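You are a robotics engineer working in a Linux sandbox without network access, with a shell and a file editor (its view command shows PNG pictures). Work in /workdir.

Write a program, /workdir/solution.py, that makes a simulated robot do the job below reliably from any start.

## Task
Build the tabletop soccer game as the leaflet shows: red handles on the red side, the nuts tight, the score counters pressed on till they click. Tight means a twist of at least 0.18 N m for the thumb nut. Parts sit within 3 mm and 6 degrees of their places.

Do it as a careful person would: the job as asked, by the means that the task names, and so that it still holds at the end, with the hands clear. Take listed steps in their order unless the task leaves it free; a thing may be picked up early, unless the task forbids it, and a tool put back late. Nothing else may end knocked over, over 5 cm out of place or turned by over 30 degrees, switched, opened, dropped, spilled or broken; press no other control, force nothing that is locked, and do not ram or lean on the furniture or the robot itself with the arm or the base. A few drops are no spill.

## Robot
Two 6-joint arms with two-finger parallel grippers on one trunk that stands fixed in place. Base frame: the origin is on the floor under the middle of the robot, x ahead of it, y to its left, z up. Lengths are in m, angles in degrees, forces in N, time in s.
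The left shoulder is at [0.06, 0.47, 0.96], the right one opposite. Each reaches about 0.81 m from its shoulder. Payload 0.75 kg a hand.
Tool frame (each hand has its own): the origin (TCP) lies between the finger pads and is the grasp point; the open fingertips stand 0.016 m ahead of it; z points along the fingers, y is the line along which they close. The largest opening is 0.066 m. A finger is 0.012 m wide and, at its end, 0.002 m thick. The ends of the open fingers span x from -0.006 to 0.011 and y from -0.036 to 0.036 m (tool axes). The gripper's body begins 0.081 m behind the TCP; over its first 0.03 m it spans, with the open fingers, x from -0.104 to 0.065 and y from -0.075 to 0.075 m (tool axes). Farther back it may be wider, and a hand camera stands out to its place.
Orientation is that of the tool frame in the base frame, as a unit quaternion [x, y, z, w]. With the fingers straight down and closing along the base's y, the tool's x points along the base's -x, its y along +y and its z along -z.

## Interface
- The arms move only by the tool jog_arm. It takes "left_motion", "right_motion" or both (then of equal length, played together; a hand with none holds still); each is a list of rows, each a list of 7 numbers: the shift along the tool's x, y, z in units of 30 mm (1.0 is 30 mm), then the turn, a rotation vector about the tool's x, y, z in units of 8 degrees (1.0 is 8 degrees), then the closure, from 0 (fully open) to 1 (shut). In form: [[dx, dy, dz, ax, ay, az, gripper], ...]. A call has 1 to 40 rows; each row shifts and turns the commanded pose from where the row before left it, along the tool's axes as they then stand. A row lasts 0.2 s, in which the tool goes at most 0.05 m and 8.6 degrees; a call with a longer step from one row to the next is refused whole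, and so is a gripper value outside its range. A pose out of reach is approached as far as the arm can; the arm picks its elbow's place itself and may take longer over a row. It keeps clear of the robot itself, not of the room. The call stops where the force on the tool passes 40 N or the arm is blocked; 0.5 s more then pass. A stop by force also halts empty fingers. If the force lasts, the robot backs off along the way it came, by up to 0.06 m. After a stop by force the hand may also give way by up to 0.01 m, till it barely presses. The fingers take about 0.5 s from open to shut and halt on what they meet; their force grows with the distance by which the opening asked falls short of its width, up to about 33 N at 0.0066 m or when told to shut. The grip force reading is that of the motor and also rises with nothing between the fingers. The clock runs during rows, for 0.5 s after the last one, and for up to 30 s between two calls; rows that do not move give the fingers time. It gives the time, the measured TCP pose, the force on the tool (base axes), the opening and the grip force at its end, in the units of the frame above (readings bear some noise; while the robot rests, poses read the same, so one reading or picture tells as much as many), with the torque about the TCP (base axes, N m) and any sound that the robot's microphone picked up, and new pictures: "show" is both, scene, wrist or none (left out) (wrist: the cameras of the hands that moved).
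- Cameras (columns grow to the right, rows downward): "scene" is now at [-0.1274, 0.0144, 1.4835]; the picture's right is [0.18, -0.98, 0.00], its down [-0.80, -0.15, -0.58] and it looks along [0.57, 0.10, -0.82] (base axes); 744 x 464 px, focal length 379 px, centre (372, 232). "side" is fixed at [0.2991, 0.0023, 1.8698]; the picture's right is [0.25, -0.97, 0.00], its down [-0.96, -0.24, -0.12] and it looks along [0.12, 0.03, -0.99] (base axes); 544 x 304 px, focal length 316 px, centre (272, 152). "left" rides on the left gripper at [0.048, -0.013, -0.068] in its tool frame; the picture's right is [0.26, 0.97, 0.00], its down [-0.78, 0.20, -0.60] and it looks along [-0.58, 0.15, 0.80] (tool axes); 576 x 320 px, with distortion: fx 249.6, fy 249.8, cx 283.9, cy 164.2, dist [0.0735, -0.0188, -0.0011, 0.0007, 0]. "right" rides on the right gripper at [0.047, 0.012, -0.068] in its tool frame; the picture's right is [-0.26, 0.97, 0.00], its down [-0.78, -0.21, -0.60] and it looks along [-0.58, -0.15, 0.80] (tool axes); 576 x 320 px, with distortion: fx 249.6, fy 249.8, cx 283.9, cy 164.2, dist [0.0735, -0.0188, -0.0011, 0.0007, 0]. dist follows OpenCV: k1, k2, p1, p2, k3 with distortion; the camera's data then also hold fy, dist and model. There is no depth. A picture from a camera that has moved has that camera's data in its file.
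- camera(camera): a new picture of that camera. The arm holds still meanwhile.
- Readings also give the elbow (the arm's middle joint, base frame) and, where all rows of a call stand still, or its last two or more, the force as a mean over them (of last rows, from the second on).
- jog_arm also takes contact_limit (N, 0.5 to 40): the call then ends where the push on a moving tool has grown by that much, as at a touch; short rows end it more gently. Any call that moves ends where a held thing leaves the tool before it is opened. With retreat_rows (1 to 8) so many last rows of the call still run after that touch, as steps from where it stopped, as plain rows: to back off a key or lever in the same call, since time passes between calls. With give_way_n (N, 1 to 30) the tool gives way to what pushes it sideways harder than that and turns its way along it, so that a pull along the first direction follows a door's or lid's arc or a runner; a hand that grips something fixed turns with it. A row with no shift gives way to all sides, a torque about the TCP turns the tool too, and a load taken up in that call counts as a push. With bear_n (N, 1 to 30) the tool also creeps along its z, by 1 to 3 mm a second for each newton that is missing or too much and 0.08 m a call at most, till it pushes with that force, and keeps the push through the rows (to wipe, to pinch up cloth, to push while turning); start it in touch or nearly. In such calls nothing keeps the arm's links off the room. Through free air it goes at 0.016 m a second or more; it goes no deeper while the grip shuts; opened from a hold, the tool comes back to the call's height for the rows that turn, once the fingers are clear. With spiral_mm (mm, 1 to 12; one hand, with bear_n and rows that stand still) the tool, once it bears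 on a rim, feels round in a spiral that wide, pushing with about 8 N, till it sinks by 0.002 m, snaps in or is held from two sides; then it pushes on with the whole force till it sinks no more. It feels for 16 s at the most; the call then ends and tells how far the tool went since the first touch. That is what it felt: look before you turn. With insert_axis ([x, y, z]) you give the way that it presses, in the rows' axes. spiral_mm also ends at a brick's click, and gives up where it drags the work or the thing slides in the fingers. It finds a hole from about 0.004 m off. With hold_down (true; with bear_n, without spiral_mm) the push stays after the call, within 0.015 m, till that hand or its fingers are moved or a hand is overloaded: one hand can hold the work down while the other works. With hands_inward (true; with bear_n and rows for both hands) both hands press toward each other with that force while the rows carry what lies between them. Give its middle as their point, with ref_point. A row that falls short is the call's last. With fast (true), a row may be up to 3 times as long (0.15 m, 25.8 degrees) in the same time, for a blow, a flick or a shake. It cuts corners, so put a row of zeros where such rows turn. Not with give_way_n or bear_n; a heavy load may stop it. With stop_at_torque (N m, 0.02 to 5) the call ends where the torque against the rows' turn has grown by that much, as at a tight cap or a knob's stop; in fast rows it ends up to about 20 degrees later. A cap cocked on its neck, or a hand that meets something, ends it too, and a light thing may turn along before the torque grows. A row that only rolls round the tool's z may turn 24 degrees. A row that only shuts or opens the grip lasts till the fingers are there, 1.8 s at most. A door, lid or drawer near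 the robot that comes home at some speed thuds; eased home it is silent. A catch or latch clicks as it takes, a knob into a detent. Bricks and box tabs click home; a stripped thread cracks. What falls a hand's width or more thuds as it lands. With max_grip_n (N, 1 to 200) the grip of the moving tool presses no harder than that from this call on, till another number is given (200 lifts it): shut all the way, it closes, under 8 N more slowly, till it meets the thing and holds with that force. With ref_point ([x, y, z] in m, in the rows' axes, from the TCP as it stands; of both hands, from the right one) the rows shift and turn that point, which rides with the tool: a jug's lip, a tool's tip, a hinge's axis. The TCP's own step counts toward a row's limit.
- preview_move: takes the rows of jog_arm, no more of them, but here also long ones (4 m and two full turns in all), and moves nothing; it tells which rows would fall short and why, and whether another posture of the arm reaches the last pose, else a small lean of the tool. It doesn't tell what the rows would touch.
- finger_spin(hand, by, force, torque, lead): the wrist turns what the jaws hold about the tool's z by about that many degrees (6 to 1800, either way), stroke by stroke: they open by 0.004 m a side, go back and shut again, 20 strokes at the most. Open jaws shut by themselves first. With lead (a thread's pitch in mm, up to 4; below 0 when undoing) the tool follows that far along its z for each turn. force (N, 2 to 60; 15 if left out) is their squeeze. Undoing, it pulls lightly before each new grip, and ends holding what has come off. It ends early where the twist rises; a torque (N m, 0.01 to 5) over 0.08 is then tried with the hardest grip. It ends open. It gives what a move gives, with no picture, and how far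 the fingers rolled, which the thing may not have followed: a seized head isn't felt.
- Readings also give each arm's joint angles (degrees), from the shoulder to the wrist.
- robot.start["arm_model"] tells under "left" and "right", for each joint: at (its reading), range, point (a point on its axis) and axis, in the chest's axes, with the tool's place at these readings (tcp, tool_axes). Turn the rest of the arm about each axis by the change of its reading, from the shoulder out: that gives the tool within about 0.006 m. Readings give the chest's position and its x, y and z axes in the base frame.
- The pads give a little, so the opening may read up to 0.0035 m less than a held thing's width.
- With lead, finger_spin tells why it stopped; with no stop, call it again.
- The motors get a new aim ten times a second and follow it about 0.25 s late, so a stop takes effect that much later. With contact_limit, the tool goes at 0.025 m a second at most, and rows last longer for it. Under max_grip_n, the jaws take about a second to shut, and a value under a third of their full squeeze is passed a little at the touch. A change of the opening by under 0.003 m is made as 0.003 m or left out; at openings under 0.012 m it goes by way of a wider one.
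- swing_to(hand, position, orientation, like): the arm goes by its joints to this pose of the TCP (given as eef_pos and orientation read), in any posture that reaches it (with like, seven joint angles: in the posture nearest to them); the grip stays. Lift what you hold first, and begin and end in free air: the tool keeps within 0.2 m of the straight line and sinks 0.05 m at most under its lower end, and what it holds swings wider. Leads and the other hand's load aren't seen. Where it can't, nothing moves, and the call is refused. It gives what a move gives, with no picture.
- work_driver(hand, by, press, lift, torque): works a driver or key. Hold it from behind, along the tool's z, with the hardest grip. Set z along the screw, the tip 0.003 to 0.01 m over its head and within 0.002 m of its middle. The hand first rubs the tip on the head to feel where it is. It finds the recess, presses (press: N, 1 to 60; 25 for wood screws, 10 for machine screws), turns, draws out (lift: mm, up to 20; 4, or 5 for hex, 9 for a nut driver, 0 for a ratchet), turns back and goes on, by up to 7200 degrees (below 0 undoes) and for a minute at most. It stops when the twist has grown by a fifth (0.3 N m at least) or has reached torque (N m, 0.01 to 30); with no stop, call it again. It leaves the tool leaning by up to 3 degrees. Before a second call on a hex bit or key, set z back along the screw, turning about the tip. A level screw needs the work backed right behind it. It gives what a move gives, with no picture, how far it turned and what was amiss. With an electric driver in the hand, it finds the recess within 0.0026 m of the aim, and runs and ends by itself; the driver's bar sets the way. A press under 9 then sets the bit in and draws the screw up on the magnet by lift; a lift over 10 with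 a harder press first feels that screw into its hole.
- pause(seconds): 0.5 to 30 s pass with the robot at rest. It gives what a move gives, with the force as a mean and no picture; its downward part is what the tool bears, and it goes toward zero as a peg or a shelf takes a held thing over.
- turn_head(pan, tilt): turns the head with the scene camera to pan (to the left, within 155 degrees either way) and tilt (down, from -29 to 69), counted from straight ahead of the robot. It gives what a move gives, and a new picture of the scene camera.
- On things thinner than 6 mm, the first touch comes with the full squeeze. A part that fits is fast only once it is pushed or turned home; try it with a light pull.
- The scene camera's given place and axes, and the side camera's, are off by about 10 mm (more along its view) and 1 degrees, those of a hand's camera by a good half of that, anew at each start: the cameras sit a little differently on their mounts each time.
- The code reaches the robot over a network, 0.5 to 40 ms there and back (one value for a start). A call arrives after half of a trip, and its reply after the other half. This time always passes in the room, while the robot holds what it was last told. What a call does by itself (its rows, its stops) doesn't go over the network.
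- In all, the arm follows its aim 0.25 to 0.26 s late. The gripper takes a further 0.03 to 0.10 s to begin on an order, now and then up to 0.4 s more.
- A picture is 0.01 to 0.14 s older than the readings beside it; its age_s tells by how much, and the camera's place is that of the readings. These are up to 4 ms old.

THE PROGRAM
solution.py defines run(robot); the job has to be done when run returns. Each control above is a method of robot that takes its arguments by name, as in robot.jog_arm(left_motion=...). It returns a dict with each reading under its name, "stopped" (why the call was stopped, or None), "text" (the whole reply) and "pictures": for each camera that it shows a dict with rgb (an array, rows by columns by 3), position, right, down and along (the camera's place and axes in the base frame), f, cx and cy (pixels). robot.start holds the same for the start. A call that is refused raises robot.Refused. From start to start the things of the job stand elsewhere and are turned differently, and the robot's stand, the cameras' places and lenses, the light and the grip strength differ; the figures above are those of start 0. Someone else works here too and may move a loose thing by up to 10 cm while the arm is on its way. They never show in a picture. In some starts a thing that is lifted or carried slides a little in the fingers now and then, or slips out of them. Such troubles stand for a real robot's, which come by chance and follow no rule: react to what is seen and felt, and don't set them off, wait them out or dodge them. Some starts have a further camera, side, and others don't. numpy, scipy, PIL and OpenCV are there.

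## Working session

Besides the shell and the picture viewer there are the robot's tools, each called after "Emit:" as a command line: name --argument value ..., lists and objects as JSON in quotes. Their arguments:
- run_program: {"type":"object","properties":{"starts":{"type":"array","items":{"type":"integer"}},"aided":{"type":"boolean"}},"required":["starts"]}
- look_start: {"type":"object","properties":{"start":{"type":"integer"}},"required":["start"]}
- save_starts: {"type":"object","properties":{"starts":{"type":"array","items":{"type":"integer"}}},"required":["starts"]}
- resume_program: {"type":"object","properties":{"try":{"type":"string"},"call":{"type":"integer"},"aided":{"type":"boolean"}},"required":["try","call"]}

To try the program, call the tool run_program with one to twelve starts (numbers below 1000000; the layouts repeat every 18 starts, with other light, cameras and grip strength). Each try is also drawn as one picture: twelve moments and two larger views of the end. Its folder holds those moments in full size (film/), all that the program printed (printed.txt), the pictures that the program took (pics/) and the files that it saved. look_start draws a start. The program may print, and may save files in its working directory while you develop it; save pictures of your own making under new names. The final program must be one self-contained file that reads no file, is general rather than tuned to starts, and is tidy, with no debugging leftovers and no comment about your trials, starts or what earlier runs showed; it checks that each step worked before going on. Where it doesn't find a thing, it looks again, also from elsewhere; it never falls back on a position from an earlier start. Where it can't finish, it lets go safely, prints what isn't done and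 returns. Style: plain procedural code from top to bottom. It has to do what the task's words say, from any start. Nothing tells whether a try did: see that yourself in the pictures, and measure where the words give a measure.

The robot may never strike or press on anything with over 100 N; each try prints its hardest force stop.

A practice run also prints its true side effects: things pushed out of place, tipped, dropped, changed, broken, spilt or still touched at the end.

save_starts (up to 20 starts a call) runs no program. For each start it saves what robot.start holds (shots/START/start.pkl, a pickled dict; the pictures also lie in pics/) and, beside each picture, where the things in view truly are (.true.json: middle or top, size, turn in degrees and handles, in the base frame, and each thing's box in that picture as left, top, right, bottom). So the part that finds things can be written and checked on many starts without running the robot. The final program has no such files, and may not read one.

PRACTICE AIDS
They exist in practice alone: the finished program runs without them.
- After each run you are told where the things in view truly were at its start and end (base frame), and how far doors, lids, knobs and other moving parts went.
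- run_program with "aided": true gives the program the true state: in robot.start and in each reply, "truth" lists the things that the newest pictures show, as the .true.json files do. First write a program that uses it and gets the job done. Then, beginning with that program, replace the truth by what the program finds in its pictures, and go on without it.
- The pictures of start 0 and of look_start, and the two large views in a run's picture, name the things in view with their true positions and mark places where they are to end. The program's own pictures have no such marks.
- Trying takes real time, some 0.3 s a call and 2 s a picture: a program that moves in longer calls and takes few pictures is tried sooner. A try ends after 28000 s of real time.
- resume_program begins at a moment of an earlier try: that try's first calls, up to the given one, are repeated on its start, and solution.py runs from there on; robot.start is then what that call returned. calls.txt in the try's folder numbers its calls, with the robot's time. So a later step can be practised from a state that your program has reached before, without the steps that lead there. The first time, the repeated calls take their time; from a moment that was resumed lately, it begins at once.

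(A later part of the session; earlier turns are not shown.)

```bash
cd /workdir && cat probe2.py lg.sh mk.sh m_x.py; wc -l runs/036_start9/log.txt; ls runs/036_start9 | head -30
```

```text
# ======== development harness
import pickle,os,time,glob,traceback
np.set_printoptions(precision=2,suppress=True,linewidth=200)
class Spy:
    def __init__(s,robot):
        import sys; sys.stdout=open('log.txt','a',buffering=1); s.r=robot; s.start=robot.start; s.Refused=robot.Refused; s.n=0; s.truth={}
    def __getattr__(s,name):
        def f(**k):
            r=getattr(s.r,name)(**k); s.n+=1
            e=extra(r)
            if name not in('jog_arm','camera','swing_to','turn_head') or r.get('stopped') or any(w in ' '.join(e).lower() for w in ('sound','heard','click','thud','spiral','left the','short')) or 'bear_n' in k:
                print('   [%d %s]'%(s.n,name),[l[:110] for l in e if not l.startswith('stops so far')])
            return r
        return f
def extra(r): return [l for l in r['text'].split('\n') if l and not l.startswith(('left','right','chest','head','clock','It is shown'))]
def strip(): return {n:{k:t[k] for k in t if k in('T','fitted','seat','checked','fast','misses','started')} for n,t in THINGS.items()}
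def checkpoint(tag):
    n=STATE['robot'].n
    pickle.dump(({h:dict(a,holds=a['holds'] and a['holds']['name']) for h,a in ARMS.items()},{k:v for k,v in STATE.items() if k not in('robot','reply')},strip(),n),open('ck_%s.pkl'%tag,'wb')); open('ck.txt','a').write('%s %s\n'%(tag,mark(STATE['reply'])))
    print('== checkpoint',tag,'call',n,'clock',STATE['reply'].get('clock'),'cpu %.0f'%time.process_time())
def restore(robot,path):
    a,s,t,n=pickle.load(open(path,'rb')); list_things(); STATE.clear(); STATE.update(heard='',letdowns=[]); STATE.update(s,robot=robot,reply=robot.start); robot.n=n
    for k in t: THINGS[k].update(t[k])
    for h in a: ARMS[h]=dict(a[h],holds=a[h]['holds'] and THINGS[a[h]['holds']])
KEEP=[0]
def keep(view,tag,items=()):
    KEEP[0]+=1; print(' v%d'%KEEP[0],end='' if tag.startswith('hand') else '\n')
    pickle.dump((dict(view,layers={},hidden=np.packbits(view['hidden']),rgb=cv2.imencode('.jpg',view['rgb'].astype(np.uint8),[1,97])[1]),[(t['name'],T) for t,T in items],strip()),open('view_%03d_%s.pkl'%(KEEP[0],tag.replace(' ','_')),'wb'))
def show(T): return '(%.1f %.1f %.1f yaw %.1f tilt %.1f)'%(*T[:3,3]*1000,yaw_of(T),np.degrees(np.arccos(np.clip(T[2,2],-1,1))))
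def tiltof(T): return round(np.degrees(np.arccos(min(1,-T[2,2]))))
def load(f):
    v,items,st=pickle.load(open(f,'rb'))
    if v['rgb'].ndim<3: v['rgb']=cv2.imdecode(v['rgb'],1); v['hidden']=np.unpackbits(v['hidden'])[:v['rgb'][...,0].size].reshape(v['rgb'].shape[:2])>0
    v['rgb']=v['rgb'].astype(np.float32); return v,items,st
def mark(r): return ('%.3f %.3f '%(r['left_eef_pos'][0],r['right_eef_pos'][1]))+'%.3f'%r['left_eef_pos'][2]
# lg.sh RUN from to : compact log
grep -v "^ v[0-9]*$" runs/$1*/log.txt | sed 's/^  in hand \([0-9.]*\) \[[^]]*\] v[0-9]*/ h\1/' | tr -s ' ' | cut -c1-${4:-170} | sed -n "${2:-1},${3:-400}p"
cat src/*.py probe2.py ${1:-main.py} > solution.py
_seats=seats_of
def seats_of(t): return [s for s in _seats(t) if s[1,3]>0] if t['kind'] in('rail','nut') else _seats(t)
_wv=wrist_view
def wrist_view(hand):
    v=_wv(hand); p=v['tool'][:3,3]
    L=[(t['name'][:9],t['centre'],t['yaw'],t['tilt']) for t in STATE['reply'].get('truth',[]) if t['name']=='soccer game box' or (t['name']=='thumb nut' and length(np.array(t['centre'])-p)<0.05)]
    if len(L)>1: print('      TRUE',L,'j6 %.1f'%read_joints(hand)[5])
    return v
_t=tighten
def tighten(hand,tools):
    ok=_t(hand,tools)
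    if ok and not STATE.get('over'):
        STATE['over']=True
        checkpoint('tight'); wrist_view(hand)
        k=length(joints_for(hand, tools) - read_joints(hand)).argmin()
        for T in tools[k+1:k+16]:
            swing(hand,np.array([T])); a=twist(hand); swing(hand,np.array([T]*4)); print('   over %.2f %.2f'%(a,twist(hand)),opening(hand)); wrist_view(hand)
    return ok
def run(robot):
    robot = Spy(robot)
    restore(robot,'/workdir/runs/035_start9/ck_box.pkl')
    for n in ('rail 2','nut 1','nut 4'):
        persist(n,advance,THINGS[n],times=5); checkpoint(n.replace(' ','_'))
    persist("hands", clear_hands, times=4)
493 runs/036_start9/log.txt
calls.txt
ck.txt
ck_nut_1.pkl
ck_nut_4.pkl
ck_rail_2.pkl
film
film.png
log.txt
pics
printed.txt
solution.py
view_001_look_rail_2.pkl
view_002_hover_rail_2.pkl
view_003_hand_rail_2.pkl
view_004_box.pkl
view_005_hand_rail_2.pkl
view_006_box.pkl
view_007_hand_rail_2.pkl
view_008_box.pkl
view_009_hand_rail_2.pkl
view_010_box.pkl
view_011_look_rail_2.pkl
view_012_look_box.pkl
view_013_look_nut_1.pkl
view_014_hover_nut_1.pkl
view_015_hand_nut_1.pkl
view_016_box.pkl
view_017_hand_nut_1.pkl
view_018_box.pkl
view_019_hand_nut_1.pkl
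```

```bash
cd /workdir && sh lg.sh 036 225 400 190 | grep -v "TRUE" | head -120; tail -30 runs/036_start9/printed.txt | cut -c1-250
```

```text
 [874 jog_arm] ['stopped in row 2 (left hand): the torque grew by the amount asked; the commanded pose is now the measured one']
['left_eef_pos: [0.4753, 0.0129, 0.8439]', 'left_ft_force: [-8.6, 14.3, -3.8]']
 nut left 25 1.55 (476.9 22.7 820.9 yaw 80.5 tilt 1.1)
 tighten [-0.29 -0.34 -0.37 -0.31 -0.38 -0.3 -0.3 -0.17 -0.23] 0.0257 [6.2, -13.2, -2.0]
 nut left 25 1.5 (474.4 23.7 820.3 yaw 80.5 tilt 0.8)
 stroke 37 0.0257 [-15.7, 8.1, 1.0] -0.26 [-4.1 -3.5 -0.9 0. 0. 1.1]
 nut left 25 1.61 (473.5 23.9 820.4 yaw 80.5 tilt 0.7)
 stroke 37 0.0257 [-15.3, 8.7, 0.4] -0.27 [-3.5 -2.7 -0.1 0.1 0.4 1.2]
 nut left 25 1.54 (472.9 24.0 820.4 yaw 80.5 tilt 0.9)
 [919 jog_arm] ['stopped in row 3 (left hand): the torque grew by the amount asked; the commanded pose is now the measured one']
['left_eef_pos: [0.4714, 0.0143, 0.8458]', 'left_ft_force: [-8.2, 14.5, -3.2]']
 nut left 25 1.54 (472.9 23.0 820.4 yaw 80.5 tilt 0.7)
 tighten [-0.06 -0.17 -0.19 -0.24 -0.3 -0.39 -0.36 -0.37 -0.31] 0.0254 [8.7, -14.7, 0.8]
 nut left 25 1.48 (470.5 23.8 820.5 yaw 80.5 tilt 0.6)
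 [945 jog_arm] ['stopped in row 4 (left hand): the torque grew by the amount asked; the commanded pose is now the measured one']
['left_eef_pos: [0.4686, 0.013, 0.8575]', 'left_ft_force: [-7.5, 11.0, -1.2]']
 nut left 25 1.57 (472.7 22.0 820.4 yaw 80.5 tilt 0.8)
 tighten [-0.17 -0.06 -0.13 -0.29 -0.31 -0.4 -0.4 -0.38 -0.31] 0.0257 [8.0, -12.6, -1.0]
 nut left 25 1.47 (472.5 23.6 819.9 yaw 80.5 tilt 0.4)
 [974 jog_arm] ['stopped in row 3 (left hand): the torque grew by the amount asked; the commanded pose is now the measured one']
['left_eef_pos: [0.4695, 0.0152, 0.8457]', 'left_ft_force: [-8.6, 12.8, -2.9]']
 nut left 25 1.51 (472.1 23.6 820.2 yaw 80.5 tilt 0.5)
 tighten [-0.16 -0.18 -0.16 -0.16 -0.17 -0.3 -0.35 -0.38 -0.46] 0.0254 [7.0, -12.0, -0.5]
 nut left 25 1.56 (469.5 25.0 820.5 yaw 80.5 tilt 0.6)
 [1003 jog_arm] ['stopped in row 3 (left hand): the torque grew by the amount asked; the commanded pose is now the measured one']
['left_eef_pos: [0.467, 0.015, 0.8426]', 'left_ft_force: [-8.7, 15.4, -2.7]']
 nut left 25 1.5 (470.6 24.6 820.7 yaw 80.5 tilt 0.5)
 tighten [-0.13 -0.22 -0.15 -0.18 -0.24 -0.24 -0.32 -0.38 -0.34] 0.0254 [9.8, -15.7, -0.3]
 nut left 25 1.44 (461.4 24.1 820.6 yaw 80.5 tilt 0.0)
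 [1032 jog_arm] ['stopped in row 3 (left hand): the torque grew by the amount asked; the commanded pose is now the measured one']
['left_eef_pos: [0.4572, 0.0115, 0.8493]', 'left_ft_force: [-8.9, 15.1, -3.8]']
 nut left 25 1.46 (461.4 22.6 820.3 yaw 80.5 tilt 0.1)
 [1042 jog_arm] ['stopped in row 2 (left hand): the held thing left the tool; the commanded pose is now the measured one']
['left_eef_pos: [0.4597, 0.0082, 0.8522]', 'left_ft_force: [7.5, -11.4, 4.3]']
nut 1: the arm was stopped: stopped in row 2 (left hand): the held thing left the tool; the commanded pose is now the measured one
 seen nut 1 1.64 (471.6 15.9 820.4 yaw 80.5 tilt 1.6) [10. -7. 0.]
look nut 1 1.64 (471.6 15.9 820.4 yaw 80.5 tilt 1.6)
 seen box 1.39 (412.0 153.0 739.2 yaw 80.7 tilt 0.4) [-4. -7. -1.]
seating nut 1: across 162.1 above 2.3
plan nut 1 left 0.7 11 10 (311.8 42.8 820.0 yaw -69.3 tilt 0.0) True
 hover 1.56 [-0.4 -1.1 0.1 1.3 3.1 0. ]
 down [-1.2 0.2 -4.2 0.4 0.2 -0.1] [11.6, -12.2, 0.8]
 shut 0.0257 [2.3, -1.9, 0.4]
 [1062 jog_arm] ['stopped in row 14 (left hand): the held thing left the tool; the commanded pose is now the measured one']
['left_eef_pos: [0.3997, 0.0066, 0.8827]', 'left_ft_force: [1.6, -1.4, 0.7]']
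nut 1: the arm was stopped: stopped in row 14 (left hand): the held thing left the tool; the commanded pose is now the measured one
look nut 1 0.67 (397.4 17.7 751.2 yaw 11.7 tilt 8.6)
 seen box 1.33 (396.4 145.7 740.6 yaw 75.2 tilt 2.5) [-17. -7. 1.]
 seen nut 1 1.58 (443.1 -2.1 813.3 yaw -52.4 tilt 6.2) [ 44. -19. 62.]
look nut 1 1.58 (443.1 -2.1 813.3 yaw -52.4 tilt 6.2)
seating nut 1: across 166.3 above -4.7
plan nut 1 left 0.2 11 5 (285.5 45.8 820.0 yaw -74.7 tilt 0.0) True
 hover 1.47 [ 1.3 5.9 7.1 6.4 3.6 -0.1]
 down [-1.3 0.5 1.5 0.2 0.6 0.1] [-4.2, 4.6, -1.1]
 shut 0.025 [9.3, -10.4, 1.0]
 [1088 jog_arm] ['stopped in row 6 (left hand): the force on the tool passed its limit at 40 N (the readings are from after the ']
['left_eef_pos: [0.4318, -0.0006, 0.846]', 'left_ft_force: [-12.2, 15.4, -5.3]']
nut 1: the arm was stopped: stopped in row 6 (left hand): the force on the tool passed its limit at 40 N (the readings are from after the stop); the commanded pose is now the measured one
== checkpoint nut_1 call 1088 clock 1940.2 cpu 63
 [1089 jog_arm] ['stopped in row 6 (left hand): the force on the tool passed its limit at 40 N (the readings are from after the ']
['left_eef_pos: [0.4436, 0.0313, 0.8467]', 'left_ft_force: [-11.0, 13.3, -4.7]']
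nut 4: the arm was stopped: stopped in row 6 (left hand): the force on the tool passed its limit at 40 N (the readings are from after the stop); the commanded pose is now the measured one
 [1092 jog_arm] ['stopped in row 11 (left hand): the held thing left the tool; the commanded pose is now the measured one']
['left_eef_pos: [0.4338, 0.074, 0.8429]', 'left_ft_force: [-1.0, 2.0, -1.0]']
nut 4: the arm was stopped: stopped in row 11 (left hand): the held thing left the tool; the commanded pose is now the measured one
look nut 4 1.59 (544.1 -93.7 749.2 yaw -172.7 tilt 1.5)
 forget blue goal (522.8 -151.1 748.7 yaw -90.0 tilt 0.4)
 seen box 1.37 (384.2 194.5 738.9 yaw -95.9 tilt 0.5) [-11. 49. -1.]
look box 1.37 (384.2 194.5 738.9 yaw -95.9 tilt 0.5)
 forget nut 1 (432.0 82.8 750.1 yaw -14.7 tilt 0.7)
seating nut 4: across 181.3 above -70.7
plan nut 4 right 3.0 19 20 (364.7 6.5 740.1 yaw 54.1 tilt 0.0) False
 hover 1.47 [-0.5 0.4 -0.2 0.2 0.4 -0. ]
 down [-1.5 -0.9 -0.5 -0.2 0.4 0.1] [-0.5, 0.1, -1.4]
 shut 0.0254 [-0.4, 0.7, 0.4]
 h1.6 feel 0.6/2 -0.2/2 -0.9/3 0.6/3 1.9/2 1.4/2 2.6/4 3.9/5 drift [-0.4 1. ]
 set down 3.9
look nut 4 1.5 (364.6 9.3 741.5 yaw 54.0 tilt 3.3)
 seen box 1.63 (385.2 195.2 739.9 yaw -95.8 tilt 0.2) [ 1. 1. -0.]
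 seen nut 1 1.6 (454.3 63.8 819.0 yaw -52.6 tilt 1.1) 
seating nut 4: across 103.0 above -78.7
plan nut 4 left 0.1 3 0 (478.5 311.3 820.0 yaw 114.2 tilt 0.0) True
 hover 1.35 [-0.1 0.1 0.3 -0.6 -0.8 0.1]
 down [ 0.6 -0.2 1.4 -0.1 0. -0.1] [-3.1, 4.0, -0.2]
 shut 0.0257 [0.1, 0.2, 0.1]
 h1.62 box 1.53 [-3.2 0.6 0.5 -0.1 0.1 -0.2]
 h1.47 box 1.64 [ 0.1 0. -0. -0.3 -0.1 0.2]
 feel 3.1/3 2.7/7 drift [ 0.7 -0. ]
 h1.57 box 1.56 [ 0.1 0. -0.3 -0. 0. -0. ]
 try [0. 0.] landed [1.7 0.3 8.4] under rim 0.6 [-0.6 0.3 -0.5]
 feel 0.6/3 1.6/6 1.0/6 drift [-0.4 0.6]
 h1.55 box 1.56 [-0.2 -0.2 0.2 -0. 0. -0. ]
 try [0. 0.] landed [0. 0.2 5.5] under rim 3.5 [-0.9 -0.8 -0.1]
 stroke 80 0.0254 [7.3, -2.8, 0.2] -0.08 [ 0.2 -0.6 -1.2 0.1 0. 0.9]
look nut 4 1.61 (474.9 311.7 823.9 yaw 133.6 tilt 4.2)
 seen box 1.52 (381.9 195.6 739.7 yaw -95.9 tilt 0.4) [ 0. -0. -1.]
seating nut 4: across 0.8 above 4.3
 nut left 0 1.41 (475.4 312.9 824.7 yaw 133.6 tilt 3.9)
 stroke 80 0.0257 [-0.9, 0.9, 7.8] -0.05 [ 0.4 -0.8 -2.1 -0.2 0.1 0.3]
 nut left 0 1.32 (476.1 313.2 823.9 yaw 133.6 tilt 3.4)
 stroke 80 0.0257 [-2.3, -0.9, 4.8] -0.01 [-0.8 -0.7 -1.8 -0.1 0.2 0.1]
 nut left 0 1.21 (475.9 313.5 823.2 yaw 133.6 tilt 3.1)
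 stroke 80 0.0254 [-0.2, -0.7, 6.1] -0.09 [ 0.4 -0.9 -0.6 -0.3 -0.3 0.4]
 nut left 0 1.28 (475.8 313.7 822.3 yaw 133.6 tilt 2.8)
 stroke 80 0.0254 [-4.1, 0.7, 7.7] -0.03 [-0.9 -0.4 -1.4 -0.1 0.2 0.1]
 nut left 0 1.34 (475.4 314.1 821.5 yaw 133.6 tilt 1.7)
 stroke 80 0.0257 [-6.8, 1.9, 3.3] -0.03 [ 1.1 -0.8 -1.2 -0.2 -0. 0.3]
 nut left 0 1.42 (476.4 313.5 820.4 yaw 133.6 tilt 1.6)
 stroke 80 0.0257 [-0.2, -0.9, 3.3] -0.09 [ 0.3 -0. -2.1 -0.1 -0. 0.5]
 nut left 0 1.45 (477.1 313.8 819.5 yaw 133.6 tilt 1.9)
 [1241 jog_arm] ['stopped in row 6 (left hand): the torque grew by the amount asked; the commanded pose is now the measured one']
['left_eef_pos: [0.4857, 0.3062, 0.8418]', 'left_ft_force: [-5.1, 2.2, 0.5]']
 nut left 0 1.45 (477.3 314.0 819.2 yaw 133.6 tilt 2.1)
 tighten [-0.32 -0.31 -0.27 -0.25 -0.27 -0.28 -0.19 -0.2 -0.11] 0.0254 [1.2, -0.3, 1.0]
 nut left 0 1.41 (478.0 313.5 819.4 yaw 133.6 tilt 1.9)
 [1266 jog_arm] ['stopped in row 3 (left hand): the torque grew by the amount asked; the commanded pose is now the measured one']
['left_eef_pos: [0.4865, 0.306, 0.8415]', 'left_ft_force: [-2.4, 1.1, 0.1]']
 nut left 0 1.44 (478.0 313.8 819.3 yaw 133.6 tilt 2.1)
 tighten [-0.41 -0.39 -0.37 -0.32 -0.35 -0.29 -0.24 -0.3 -0.2 ] 0.0257 [-2.3, 0.2, -0.3]
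 nut left 0 1.49 (478.8 313.5 819.0 yaw 133.6 tilt 2.1)
```

View /workdir/runs/036_start9/film.png

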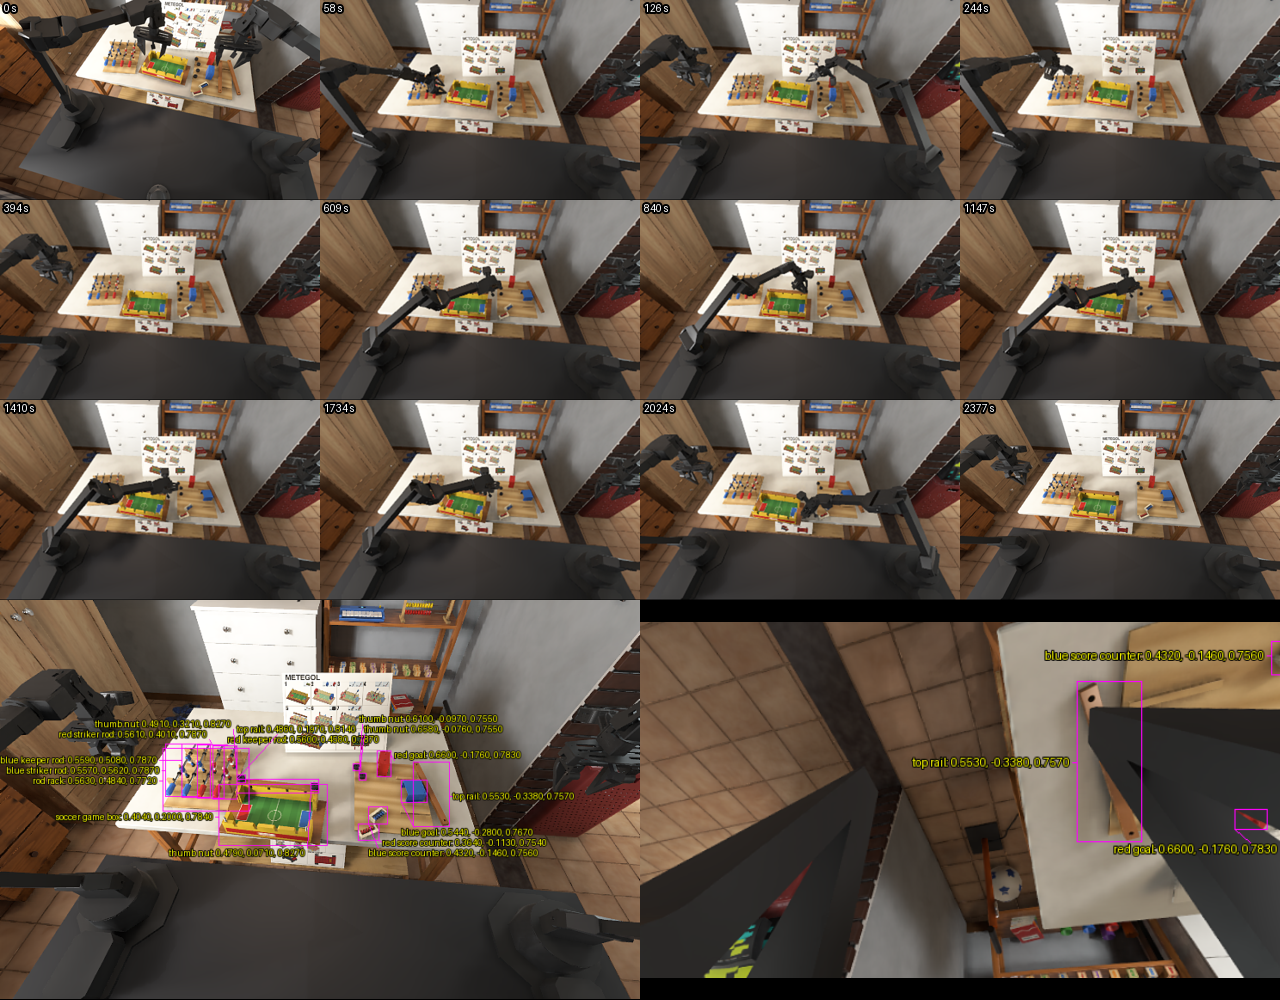

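```bash
cd /workdir && sh lg.sh 036 1 48 190 | grep -v "TRUE"; echo ....; sh lg.sh 036 400 500 190 | grep -v TRUE| tail -22
```

```text
look rail 2 1.3 (528.8 -243.6 757.7 yaw 0.0 tilt 4.9)
seating rail 2: across 516.0 above -50.7
plan rail 2 right 2.1 30 30 (492.8 138.8 808.0 yaw -91.1 tilt 0.0) True
 hover 1.42 [ 1.1 -1.3 -0.4 -4.5 -0.3 -0.1]
 down [ 1.1 0.6 1. -0. -0.2 0.2] [-1.1, -0.6, 0.4]
 shut 0.0191 [-0.5, 0.3, 0.2]
 h1.34 box 1.64 [-0.1 0.5 1. -0.1 -0.1 0.2]
 h1.29 box 1.55 [ 0.4 0.4 0.1 0.1 -0.2 -0.1]
 feel 0.6/1 -0.6/2 0.1/2 -1.3/1 -0.3/2 drift [-0.4 -0.1]
 h1.26 box 1.51 [ 0.4 -0. -0.1 0.1 0. -0. ]
 try [0. 0.] landed [-1.2 -0.3 13.5] under rim 7.5 [0.2 0.3 0.3]
 h1.27 box 1.52 [-0.4 0.1 0.3 0. 0. -0. ]
 feel -5.2/1 -3.9/2 -1.1/1 0.1/3 1.6/5 4.4/7 drift [-0.7 0.1]
 home -0.6 [-0.8 -0.3 3.7 1.9 0.1 -0. ]
look rail 2 1.55 (492.7 138.5 808.4 yaw -90.9 tilt 3.6)
 seen box 1.42 (411.2 139.7 740.2 yaw -91.3 tilt 0.5) [-1. -1. -1.]
look box 1.42 (411.2 139.7 740.2 yaw -91.3 tilt 0.5)
seating rail 2: across 1.3 above 0.8
== checkpoint rail_2 call 174 clock 487.8 cpu 17
look nut 1 1.58 (487.8 -82.9 749.2 yaw -172.5 tilt 1.4)
seating nut 1: across 96.1 above -71.0
plan nut 1 right 2.2 19 20 (489.3 12.9 820.0 yaw 43.7 tilt 0.0) True
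 hover 1.58 [-0.3 0.3 -0.2 -0.6 -0.2 0. ]
 down [-0.7 -1. -0.1 -0.1 0.2 0.2] [-3.2, -3.1, -2.4]
 shut 0.0257 [2.2, 1.9, 0.0]
 h1.72 box 1.58 [0.1 1.4 0.2 0.2 0.2 0. ]
 h1.68 box 1.57 [ 0.6 0.4 0.2 -0.2 -0.1 0.2]
 feel -5.5/2 -5.7/5 -4.5/12 -3.1/11 -1.8/14 -0.5/13 0.9/15 drift [-0. -0.3]
 h1.63 box 1.52 [ 0. 0.3 -0.2 0.1 -0.1 -0.2]
 try [0. 0.] landed [-0.4 0. 6. ] under rim 3.0 [-1. 0.5 0.1]
 stroke 18 0.0257 [-9.5, -13.0, 2.6] -0.06 [ 0.4 -0.5 -0.4 0.1 -0.4 0.3]
look nut 1 1.65 (489.8 14.0 826.4 yaw 80.5 tilt 2.8)
 seen box 1.42 (411.4 139.7 740.2 yaw -91.2 tilt 0.5) [-0. -2. -0.]
look box 1.42 (411.4 139.7 740.2 yaw -91.2 tilt 0.5)
seating nut 1: across 0.8 above 6.2
 nut left 30 1.62 (491.7 14.1 827.0 yaw 80.5 tilt 2.3)
 stroke 32 0.0257 [-14.5, 9.9, -0.3] 0.08 [-3.4 -0.4 -3.3 0.3 0.2 -0.7]
 nut left 30 1.7 (489.7 14.6 826.5 yaw 80.5 tilt 1.4)
 stroke 33 0.0254 [-14.0, 7.1, 0.6] 0.08 [-2.2 -1. -1.5 0.1 -0.3 -0.4]
 nut left 30 1.59 (489.5 14.5 825.7 yaw 80.5 tilt 1.2)
 stroke 33 0.025 [-14.7, 10.1, -3.3] 0.09 [-1.1 2.8 -5.8 0.8 -0. -0.5]
....
```

```bash
cd /workdir && cat src/e_seeing.py src/b_arms.py
```

```text
# ---------------------------------------------------------------- finding things

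TABLE_RIM = 12 * MM
LEAST_FIT = dict(box=0.4, tray=0.45, goal=0.52, rod=0.3, rail=0.45, counter=0.33, nut=0.43)  # in the head's camera
LEAST_SCORE = dict(box=1.05, tray=0.9, goal=1.2, rod=1.0, rail=1.2, counter=1.0, nut=1.36)   # in a hand's camera


def nearest_blur(pixels):
    return min((1, 2, 4, 8), key=lambda blur: abs(np.log(blur / pixels)))


def without_others(view, thing):
    """The view with blanks for the other loose things, and for whatever has the thing's colour on the fixed ones."""
    blank = np.zeros(view["hidden"].shape, np.uint8)
    for other in fixtures(thing) + loose(thing):
        for colour, corners in zip(other["model"]["colours"], other["model"]["corners"]):
            if other["kind"] != "tray" or thing["kind"] == "tray":
                shade(view, blank, apply(inverse(view["T"]) @ other["T"], corners), int(colour == thing["colour"] or not is_fixture(other)))
    layers(view, 1)
    return dict(view, hidden=view["hidden"] | (blank > 0), layers={0: view["layers"][0]})


def guesses(view, thing, spots):
    """Rough poses at which the thing might rest with its anchor over one of the spots, best first."""
    eye, grain = inverse(view["T"]), thing["grain"] * MM
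    hiding = [(other["model"], eye @ other["T"]) for other in fixtures(thing)]
    distance = np.median(apply(eye, spots)[:, 2])
    blur = nearest_blur(0.7 * grain * view["K"][0, 0] / distance)
    coloured = layers(view, blur)[thing["colour"]]
    if thing["kind"] == "tray":
        coloured = cv2.dilate(coloured, np.ones((6 * blur, 6 * blur)))
    found = []
    for rank, rest in enumerate(thing["rests"]):
        anchor = apply(rest, thing["anchor"])
        seeds = spots + UP * anchor[2]
        seeds = seeds[at_pixels(coloured, project(view, apply(eye, seeds))) > 64]
        seeds = seeds[in_sight(view, apply(eye, seeds + UP * 3 * MM), hiding if thing["kind"] != "tray" else ())]
        radius = length(apply(rest, thing["corners"])[:, :2] - anchor[:2]).max()
        count = int(np.ceil(30 * DEG * radius / (1.5 * grain)))
        fine_turns = (np.arange(count) - (count - 1) / 2) * 30 / count
        regions = np.floor(seeds[:, :2] / (0.3 * distance)) @ [1, 1000]
        for region in np.unique(regions):
            group = seeds[regions == region]
            for yaw in range(0, 360, 30):
                about = turn("z", yaw) @ shift(*-anchor) @ rest
                pattern = template(view, thing["model"], eye @ pose(group.mean(0)) @ about, most=50)
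                if pattern is not None:
                    poses = (pose(group)[:, None] @ turn("z", fine_turns) @ about).reshape(-1, 4, 4)
                    fit = rating(view, pattern, eye @ poses, blur)
                    found.append((fit.max(), poses[fit.argmax()], 0.03 * (rank > 0)))
    return [(T, handicap) for _, T, handicap in sorted(found, key=lambda item: item[2] - item[0])]


def find(view, thing, near=None, within=0.04):
    """Poses at which the thing fits the picture, anywhere on the table or near a point, each with its fit; the best first."""
    grain, eye = thing["grain"] * MM, inverse(view["T"])
    spots = np.mgrid[STATE["front"]:STATE["front"] + 0.5:grain, STATE["right"] + 0.03:STATE["left"] - 0.03:grain, :1].reshape(3, -1).T
    spots[:, 2] = heights_of(fixtures(thing))[cells_of(spots)]
    if near is not None:
        spots = spots[length((spots - near)[:, :2]) < within]
    spots = spots[in_sight(view, apply(eye, spots + UP * 0.02), ())]
    if not len(spots):
        return []
    view = without_others(view, thing)
    tried, found = [], []
    for T, handicap in guesses(view, thing, spots):
        outline_points = apply(T, thing["corners"])
        if len(tried) < 8 and all(np.abs(outline_points - before).max() > 2.5 * grain for before in tried):
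            tried.append(outline_points)
            spread = doubt(thing, T, 0.7 * thing["grain"])
            spread[2] *= min(1, 0.2 / (view["T"][2, 3] - TABLE))
            T, fit = search(view, thing["model"], T, spread, blockers(fixtures(thing)), tries=300)
            found.append((T, fit - handicap))
    found.sort(key=lambda item: -item[1])
    if thing["kind"] == "box" and found and found[0][1] > 0:
        T, fit = found[0]
        ends = sorted([T, T @ turn("z", 180)], key=lambda T: -match(view, thing["model"], T, (), 1500))
        found = [(T, fit) for T in ends]
    return found


def match(view, model, T, hiding, most=400):
    """How well the solid at T fits the picture."""
    eye = inverse(view["T"])
    pattern = template(view, model, eye @ T, [(m, eye @ B) for m, B in hiding], most)
    return 0.0 if pattern is None else float(rating(view, pattern, (eye @ T)[None], 1)[0])


def measure(view, thing, T, spread, hiding, widths=(0.6, 1, 1, 1, 1.5, 2, 3)):
    """The thing's pose near T by a close picture, and a score: the fit plus the share of its edges that are met."""
    model, random, results = thing["model"], np.random.default_rng(0), []
    for width in (0, *widths):
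        wider = spread * max(width, 1)
        start = search(view, model, nudged(T, 0.6 * width * spread @ random.standard_normal(6)), wider, hiding)[0] if width else T
        found, met, _ = refine([view], model, start, wider, hiding, expected=T)
        score, surprise = match(view, model, found, hiding) + met, length(np.linalg.solve(spread, nudge_between(T, found)))
        results.append((score - 0.02 * surprise, found, score))
    return max(results, key=lambda result: result[0])[1:]


def least_score(thing):
    """What a close picture has to score. The bar sinks for a thing that keeps being missed."""
    return LEAST_SCORE[thing["kind"]] - 0.04 * min(thing["misses"], 5)


def sample_points(thing, T):
    marks = thing["model"]["p"]
    return apply(T, marks[np.linspace(0, len(marks) - 1, 24).astype(int)])


def share_shown(view, thing, T):
    """The share of the thing at T that the picture shows from near enough."""
    eye = inverse(view["T"])
    points = apply(eye, sample_points(thing, T))
    hiding = [(other["model"], eye @ other["T"]) for other in others(thing) if thing["kind"] not in ("box", "tray")]
    return np.mean(in_sight(view, points, hiding) & (length(points) < 0.3 + length(thing["corners"] - thing["middle"]).max()))


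def is_another(view, thing, T):
    """Whether what is seen at T is rather another part of the same kind."""
    for other in THINGS.values():
        if other is not thing and other["kind"] == thing["kind"] and other["colour"] == thing["colour"]:
            if other["checked"] and other["T"] is not None and length(middle_of(other) - middle_of(thing, T)) < 0.013:
                return True
            if thing["kind"] == "rod" and match(view, other["model"], T, ()) > match(view, thing["model"], T, ()) + 0.03:
                return True
    return False


def recognise(view, thing, near, within):
    """Measures the thing where it was, or else searches the close picture round a point. Notes it if it is there; gives the score."""
    hiding, results = blockers(others(thing)), [(None, 0.0)]
    enough = 0.25 if is_fixture(thing) else 0.6

    def consider(T, mm, widths):
        spread = doubt(thing, T, mm)
        if thing["kind"] == "tray":
            T, spread = levelled(T), np.diag([mm, mm, 0.5, 0.2, 0.2, 0.3 * mm])
        T, score = measure(view, thing, T, spread, hiding, widths)
        if not is_another(view, thing, T):
            results.append((T, score * ramp(share_shown(view, thing, T), 0, enough)))

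    if thing["T"] is not None:
        consider(thing["T"], 2 if thing["checked"] else 5, (1, 2))
    if results[-1][1] < least_score(thing) + (0.1 if thing["checked"] else 0.3 if thing["kind"] == "box" else 9):
        if thing["kind"] == "tray" and thing["T"] is not None:
            consider(thing["T"] @ turn("z", 180), 5, (1, 2))
        else:
            for T, _ in find(view, thing, near, within):
                consider(T, 2, (1,))
    T, score = max(results, key=lambda result: result[1])
    if score > least_score(thing):
        if not thing["checked"] or length(middle_of(thing, T) - middle_of(thing)) > 0.005: print("    seen", thing["name"], round(score, 2), show(T), "" if thing["T"] is None else ((middle_of(thing, T) - middle_of(thing)) / MM).round())  # DEV
        place(thing, T)
        thing["checked"] = True
    return score


def forget(thing):
    if thing["T"] is not None: print("    forget", thing["name"], show(thing["T"]))  # DEV
    place(thing, None)
    thing["checked"] = False


def take_in(view, *but):
    """Brings what is known up to date with a close picture: things that it should show, and things that are missing."""
    centre = on_plane(view, [view["K"][0, 2], 100], TABLE)
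    for thing in THINGS.values():
        if thing["fitted"] or any(thing is other for other in but):
            continue
        if thing["T"] is not None and share_shown(view, thing, thing["T"]) > (0.3 if is_fixture(thing) else 0.7):
            score = recognise(view, thing, apply(thing["T"], thing["anchor"]), 0.035)
            if score < least_score(thing) - 0.25:
                thing["checked"] = False
                if not is_fixture(thing):
                    forget(thing)
        if thing["T"] is None:
            recognise(view, thing, centre, 0.18)


def find_table(view):
    """Notes the table's near and side edges, where the bright top gives way to the dark below."""
    spots = np.moveaxis(np.mgrid[0.1:0.7:2 * MM, -0.9:1.1:2 * MM, TABLE:TABLE + 1], 0, -1)[:, :, 0]
    grey = between_pixels(view["rgb"], project(view, apply(inverse(view["T"]), spots))).min(2)
    ahead = np.median(grey[:, 275:700], 1)
    front = np.argmax((ahead[10:] - ahead[:-10])[:190]) + 5
    across = np.median(grey[front + 10:front + 110], 0)
    rise = across[10:] - across[:-10]
    STATE.update(front=spots[front, 0, 0] + TABLE_RIM, right=spots[0, np.argmax(rise[:330]) + 5, 1],
                 left=spots[0, np.argmin(rise[700:]) + 705, 1])


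def scene_view():
    """A new picture of the head's camera, which stays aimed at the table."""
    view = view_of(STATE["robot"].camera(camera="scene")["pictures"]["scene"])
    view["T"] = STATE.get("head camera", view["T"])
    view["white"] = white_of([view])
    return view


def correct_head_camera(view):
    """Corrects the given pose of the head's camera by the box, whose pose the hands' cameras have measured."""
    box = THINGS["box"]
    spread = np.diag([8, 8, 8, 0.8, 0.8, 0.8])
    spread[:3, 3:] = np.cross(np.eye(3), box["T"][:3, 3] - view["T"][:3, 3]).T * 0.8 * DEG / MM
    seen, _ = (find(view, box, box["T"][:3, 3], 0.07) or [(box["T"], 0)])[0]
    seen, _ = search(view, box["model"], pose(seen[:3, 3], box["T"][:3, :3]), spread / 4)
    seen, _, _ = refine([view], box["model"], seen, spread, expected=box["T"])
    STATE["head camera"] = view["T"] = box["T"] @ inverse(seen) @ view["T"]


def survey(view, things):
    """Searches a picture of the whole table for these things."""
    for thing in things:
        forget(thing)
        for T, fit in find(view, thing)[:1]:
            if fit > LEAST_FIT[thing["kind"]]:
                place(thing, levelled(T) if is_fixture(thing) else T)


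# ---------------------------------------------------------------- the arms

TABLE = 0.74
HANDS = ("left", "right")
SIDE = {"left": 1, "right": -1}
OPEN = 0.066
UPPER_ARM, FOREARM, WRIST_TO_TCP = np.hypot(0.06, 0.3), 0.3, 0.2
ELBOW_BEND = np.arctan2(0.06, 0.3) / DEG

STATE = {}  # the robot, its last reply and what is known about the table
ARMS = {}   # for each hand: the commanded pose, the grip, what it holds, and its calibration


def shoulder(hand):
    return np.array([0.06, 0.47 * SIDE[hand], 0.96])


def arm_pose(hand, q):
    """The tool's pose at the six moving joints' angles."""
    q = np.asarray(q, float)
    T = pose(shoulder(hand)) @ turn("z", q[..., 0]) @ turn("y", q[..., 1]) @ shift(0.06, 0, 0.3) @ turn("y", q[..., 2])
    return T @ shift(z=FOREARM) @ turn("z", q[..., 3]) @ turn("y", q[..., 4]) @ turn("z", q[..., 5]) @ shift(z=WRIST_TO_TCP)


def arm_joints(hand, T):
    """The joint angles for a pose of the tool; beyond reach, those of the stretched arm."""
    wrist = T[..., :3, 3] - WRIST_TO_TCP * T[..., :3, 2] - shoulder(hand)
    d = np.clip(length(wrist), 0.1, UPPER_ARM + FOREARM - 1e-6)
    swing = np.arctan2(wrist[..., 1], wrist[..., 0]) / DEG
    slope = np.arccos(wrist[..., 2] / length(wrist))
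    upper = (slope - np.arccos((UPPER_ARM ** 2 + d * d - FOREARM ** 2) / (2 * UPPER_ARM * d))) / DEG - ELBOW_BEND
    fore = (slope + np.arccos((FOREARM ** 2 + d * d - UPPER_ARM ** 2) / (2 * FOREARM * d))) / DEG
    M = inverse(turn("z", swing) @ turn("y", fore)) @ T
    return np.stack([swing, upper, fore - upper, np.arctan2(M[..., 1, 2], M[..., 0, 2]) / DEG,
                     np.arccos(M[..., 2, 2].clip(-1, 1)) / DEG, np.arctan2(M[..., 2, 1], -M[..., 2, 0]) / DEG], -1)


def strain(hand, T):
    """0 for a comfortable posture, more near the arm's limits, infinite beyond them."""
    q = arm_joints(hand, T)
    margins = np.stack([(64 - q[..., 1]) / 15, (q[..., 2] - 24) / 30, (165 - q[..., 2]) / 15, (115 - np.abs(q[..., 3])) / 40,
                        (q[..., 4] - 14) / 16, (120 - q[..., 4]) / 12, (166 - np.abs(q[..., 5])) / 25], -1)
    return np.where(margins.min(-1) > 0, np.square(1 - margins.clip(0, 1)).sum(-1), np.inf)


def call(control, **arguments):
    """Works one of the robot's controls, and keeps its reply and what was heard. Mishaps raise RuntimeError."""
    try:
        STATE["reply"] = getattr(STATE["robot"], control)(**arguments)
    except STATE["robot"].Refused as refusal:
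        raise RuntimeError("%s was refused: %s" % (control, refusal))
    STATE["heard"] += "".join(line for line in STATE["reply"]["text"].splitlines() if line.startswith("heard"))
    return STATE["reply"]


def read_pose(hand):
    reply = STATE["reply"]
    return pose(reply[hand + "_eef_pos"], Rotation.from_quat(reply[hand + "_orientation"]).as_matrix())


def read_joints(hand):
    return arm_joints(hand, read_pose(hand))


def opening(hand):
    return STATE["reply"][hand + "_opening"]


def tool_pose(hand):
    """Where the tool truly is: the readings with the joints' calibrated offsets."""
    return arm_pose(hand, read_joints(hand) + ARMS[hand]["offsets"])


def joints_for(hand, T):
    """The readings at which the tool truly is at T."""
    return arm_joints(hand, T) - ARMS[hand]["offsets"]


def lags(hand, q):
    """Reading minus command of each joint (friction and weight) while its angle grows, and while it shrinks."""
    out = length(apply(arm_pose(hand, q), [0, 0, -0.1])[:2] - shoulder(hand)[:2])
    usual = [[-0.16, 0.2, -0.2, -0.3, -0.15, -0.2], [0.24, 0.2 + 4.4 * out, 0.95, 0.22, 0.4, 0.25]]
    return usual + ARMS[hand]["trim"]


def commands_for(hand, path, rest):
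    """Commands that lead each joint through its friction along the path; at rest they lie amid the dead band."""
    arm, commands = ARMS[hand], []
    for q in path:
        moving = np.abs(q - arm["planned"]) > 0.04
        arm["way"] = np.where(moving, np.sign(q - arm["planned"]), arm["way"])
        arm["planned"] = np.where(moving, q, arm["planned"])
        growing, shrinking = lags(hand, q)
        middle = arm["planned"] - (growing + shrinking) / 2
        commands.append(middle + arm["way"] * (shrinking - growing) / 2)
    if rest:
        commands += [commands[-1]] * 3 + [middle]
    return arm_pose(hand, commands)


def rows_between(A, B, count, closure):
    D = inverse(A) @ B
    steps = [np.eye(4)] + [pose(D[:3, 3] * k / count, rotation(turn_of(D) * DEG * k / count)) for k in range(1, count + 1)]
    steps = [inverse(a) @ b for a, b in zip(steps, steps[1:])]
    return [[*(S[:3, 3] / 0.03), *(turn_of(S) / 8), closure] for S in steps]


def lose_aim(hand):
    """After a control has moved the hand by itself, the command is only known to lie near the reading."""
    q = read_joints(hand)
    ARMS[hand].update(aim=arm_pose(hand, q - lags(hand, q).mean(0)), planned=q, way=np.zeros(6), lost=True)


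def command(aims, **options):
    """Plays commanded poses, equally many for each hand given."""
    rows = {hand: [] for hand in aims}
    for step in zip(*aims.values()):
        moves = [inverse(ARMS[hand]["aim"]) @ T for hand, T in zip(aims, step)]
        only_roll = all(length(D[:3, 3]) + length(D[:2, 2]) < 1e-9 for D in moves)
        count = int(max(max(length(D[:3, 3]) / 0.045, length(turn_of(D)) / (16 if only_roll else 8)) for D in moves)) + 1
        for hand, T in zip(aims, step):
            rows[hand] += rows_between(ARMS[hand]["aim"], T, count, ARMS[hand]["closure"])
            ARMS[hand]["aim"] = T
    for first in range(0, len(rows[hand]), 40):
        reply = call("jog_arm", **{hand + "_motion": rows[hand][first:first + 40] for hand in aims}, **options)
        if reply["stopped"] or "short by" in reply["text"]:
            print([l[:60] for l in reply["text"].splitlines() if "short" in l or l.startswith((hand + "_ft", hand + "_eef"))])  # DEV
            for hand in aims:
                lose_aim(hand)
            raise RuntimeError("the arm was stopped: %s" % (reply["stopped"] or "a row fell short"))


def follow(paths, rest=True, free=True, **options):
    """Leads the hands along paths of joint readings. Free moves teach how far the joints lag."""
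    before = {hand: read_joints(hand) for hand in paths}
    for hand in paths:
        if rest:
            ARMS[hand]["planned"] = before[hand]
    command({hand: commands_for(hand, path, rest) for hand, path in paths.items()}, **options)
    for hand, path in paths.items():
        arm = ARMS[hand]
        if free:
            miss = (read_joints(hand) - arm["planned"]).clip(-0.7, 0.7) * (np.abs(arm["planned"] - before[hand]) > 0.04)
            arm["trim"] = (arm["trim"] + miss * np.where(arm["way"] == [[1], [-1]], 0.7, 0.2)).clip(-2.5, 2.5)
        if rest:
            arm["way"] = np.zeros(6)


def eased(count):
    """Shares of a way that begin and end slowly."""
    u = np.arange(1, count + 1) / count
    return (u + u * u * (3 - 2 * u)) / 2


def line(A, B, step=12 * MM):
    """Poses along the straight way from A to B."""
    x = nudge_between(A, B)
    return nudged(A, eased(int(max(length(x[:3]) * MM / step, length(x[3:]) / 4)) + 1)[:, None] * x)


def raised(T, height):
    return shift(z=height) @ T


def glide(hand, T, step=12 * MM, free=True):
    follow({hand: joints_for(hand, line(tool_pose(hand), T, step))}, free=free)


def settle(hand, T, within=0.7):
    """Brings the tool to T in free air, to within so many mm if it can."""
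    for _ in range(4):
        glide(hand, T)
        miss = nudge_between(tool_pose(hand), T)
        if length(miss[:3]) < within and length(miss[3:]) < 0.4 * within:
            break


def feel(hand, z, give=2.5, step=1.5, first=0):
    """Lowers the tool to the height z in short steps, until it stays behind by about `give` mm (2 to 3 N each). Gives the mm left."""
    start, least = tool_pose(hand), np.inf
    ARMS[hand]["planned"] = read_joints(hand)
    trace = []  # DEV
    way = (start[2, 3] - z) / MM
    for down in np.linspace(min(max(first, step), way), way, int(max(way - max(first, step), 0) / step + 1.9)):
        follow({hand: [joints_for(hand, raised(start, -down * MM))]}, rest=False, free=False)
        behind, push = (tool_pose(hand) - start)[2, 3] / MM + down, STATE["reply"][hand + "_ft_force"][2]
        trace.append("%.1f/%.0f" % (behind, push))  # DEV
        least = min(least, push, 3)
        if behind + np.clip((push - least) / 3, 0, 2.5) > give + 1.5:
            break
    print("    feel", *trace[-8:], "drift", nudge_between(start, tool_pose(hand))[:2].round(1))  # DEV
    return (tool_pose(hand)[2, 3] - z) / MM


def relax(hand):
    """Takes the push off the tool where it stands."""
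    ARMS[hand].update(planned=read_joints(hand), way=np.zeros(6))
    follow({hand: [read_joints(hand)]}, rest=False, free=False)


def set_opening(hand, width, force=200):
    ARMS[hand]["closure"] = float(np.clip(1 - width / OPEN, 0, 1))
    command({hand: [ARMS[hand]["aim"]] * 4}, max_grip_n=force)


def regain_aim(hand):
    """Tells the arm to be where it is, so that its command is known again."""
    for _ in range(3):
        if ARMS[hand]["lost"]:
            lose_aim(hand)
            T = ARMS[hand]["aim"]
            reply = call("swing_to", hand=hand, position=list(T[:3, 3]), orientation=list(Rotation.from_matrix(T[:3, :3]).as_quat()),
                         like=list(STATE["reply"][hand + "_joint angles"]))
            ARMS[hand]["lost"] = bool(reply["stopped"])


def sweep(hand, A, B, fineness=1):
    """Joint angles along the way by the joints from tool pose A to B."""
    a, b = arm_joints(hand, A), arm_joints(hand, B)
    way = length(np.diff(arm_pose(hand, np.linspace(a, b, 9))[:, :3, 3], axis=0)).sum()
    return a + eased(int(fineness * max(way / 0.03, np.abs(b - a).max() / 6)) + 1)[:, None] * (b - a)


def pointing(heading, tilt, roll=0.0):
    """The tool's turn with the fingers leaning by `tilt` toward `heading`, then rolled about their own axis."""
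    return turn("z", heading) @ turn("y", 180 - np.asarray(tilt)) @ turn("z", roll)


def wake(robot):
    STATE.clear()
    STATE.update(robot=robot, reply=robot.start, heard="", front=0.4, letdowns=[])
    for hand in HANDS:
        lens = view_of(robot.start["pictures"][hand])
        mount = inverse(read_pose(hand)) @ lens["T"]
        ARMS[hand] = {"offsets": np.zeros(6), "trim": np.zeros((2, 6)), "given mount": mount, "mount": mount,
                      "lens": dict(K=lens["K"], hidden=lens["hidden"]), "closure": 0.0, "holds": None}
        lose_aim(hand)
        regain_aim(hand)
```

```bash
cd /workdir && cat vv.py | head -40; W=640 C=2 python vv.py 036 1 2 13 14; ls runs/036_start9/film; tail -40 runs/036_start9/log.txt | grep -v TRUE | cut -c1-170
```

```text
from dev import *
list_things()
fs=[f for a in sys.argv[2:] for f in sorted(glob.glob('runs/%s*/view_%s*.pkl'%(sys.argv[1],a if not a.isdigit() else '%03d'%int(a))))]
ims=[]
for f in fs:
    v,items,st=load(f)
    its=[(THINGS[n]['model'],T) for n,T in items]
    im=draw(v,its,2,gamma=.75,blockers=its+[(THINGS[n]['model'],t['T']) for n,t in st.items() if t['fitted'] and t['T'] is not None and n not in dict(items)]); im=fitto(im,int(os.environ.get('W',640)),1000)
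    cv2.putText(im,os.path.basename(f)[5:-4],(5,18),0,.6,(0,255,0),2); ims.append(im)
grid(ims,'v/v.png',min(len(ims),int(os.environ.get('C',2))))
00_0s.png
01_58s.png
02_126s.png
03_244s.png
04_394s.png
05_609s.png
06_840s.png
07_1147s.png
08_1410s.png
09_1734s.png
10_2024s.png
11_2377s.png
 v116
  nut left 0 1.21 (475.9 313.5 823.2 yaw 133.6 tilt 3.1)
    stroke 80 0.0254 [-0.2, -0.7, 6.1] -0.09 [ 0.4 -0.9 -0.6 -0.3 -0.3  0.4]
 v117
  nut left 0 1.28 (475.8 313.7 822.3 yaw 133.6 tilt 2.8)
    stroke 80 0.0254 [-4.1, 0.7, 7.7] -0.03 [-0.9 -0.4 -1.4 -0.1  0.2  0.1]
 v118
  nut left 0 1.34 (475.4 314.1 821.5 yaw 133.6 tilt 1.7)
    stroke 80 0.0257 [-6.8, 1.9, 3.3] -0.03 [ 1.1 -0.8 -1.2 -0.2 -0.   0.3]
 v119
  nut left 0 1.42 (476.4 313.5 820.4 yaw 133.6 tilt 1.6)
    stroke 80 0.0257 [-0.2, -0.9, 3.3] -0.09 [ 0.3 -0.  -2.1 -0.1 -0.   0.5]
 v120
  nut left 0 1.45 (477.1 313.8 819.5 yaw 133.6 tilt 1.9)
   [1241 jog_arm] ['stopped in row 6 (left hand): the torque grew by the amount asked; the commanded pose is now the measured one']
['left_eef_pos: [0.4857, 0.3062, 0.8418]', 'left_ft_force: [-5.1, 2.2, 0.5]']
 v121
  nut left 0 1.45 (477.3 314.0 819.2 yaw 133.6 tilt 2.1)
  tighten [-0.32 -0.31 -0.27 -0.25 -0.27 -0.28 -0.19 -0.2  -0.11] 0.0254 [1.2, -0.3, 1.0]
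 v122
  nut left 0 1.41 (478.0 313.5 819.4 yaw 133.6 tilt 1.9)
   [1266 jog_arm] ['stopped in row 3 (left hand): the torque grew by the amount asked; the commanded pose is now the measured one']
['left_eef_pos: [0.4865, 0.306, 0.8415]', 'left_ft_force: [-2.4, 1.1, 0.1]']
 v123
  nut left 0 1.44 (478.0 313.8 819.3 yaw 133.6 tilt 2.1)
  tighten [-0.41 -0.39 -0.37 -0.32 -0.35 -0.29 -0.24 -0.3  -0.2 ] 0.0257 [-2.3, 0.2, -0.3]
 v124
  nut left 0 1.49 (478.8 313.5 819.0 yaw 133.6 tilt 2.1)
   [1290 jog_arm] ['stopped in row 10 (left hand): the held thing left the tool; the commanded pose is now the measured one']
['left_eef_pos: [0.485, 0.2989, 0.8402]', 'left_ft_force: [-3.5, 1.2, -1.6]']
nut 4: the arm was stopped: stopped in row 10 (left hand): the held thing left the tool; the commanded pose is now the measured one
== checkpoint nut_4 call 1290 clock 2363.7 cpu 88
```

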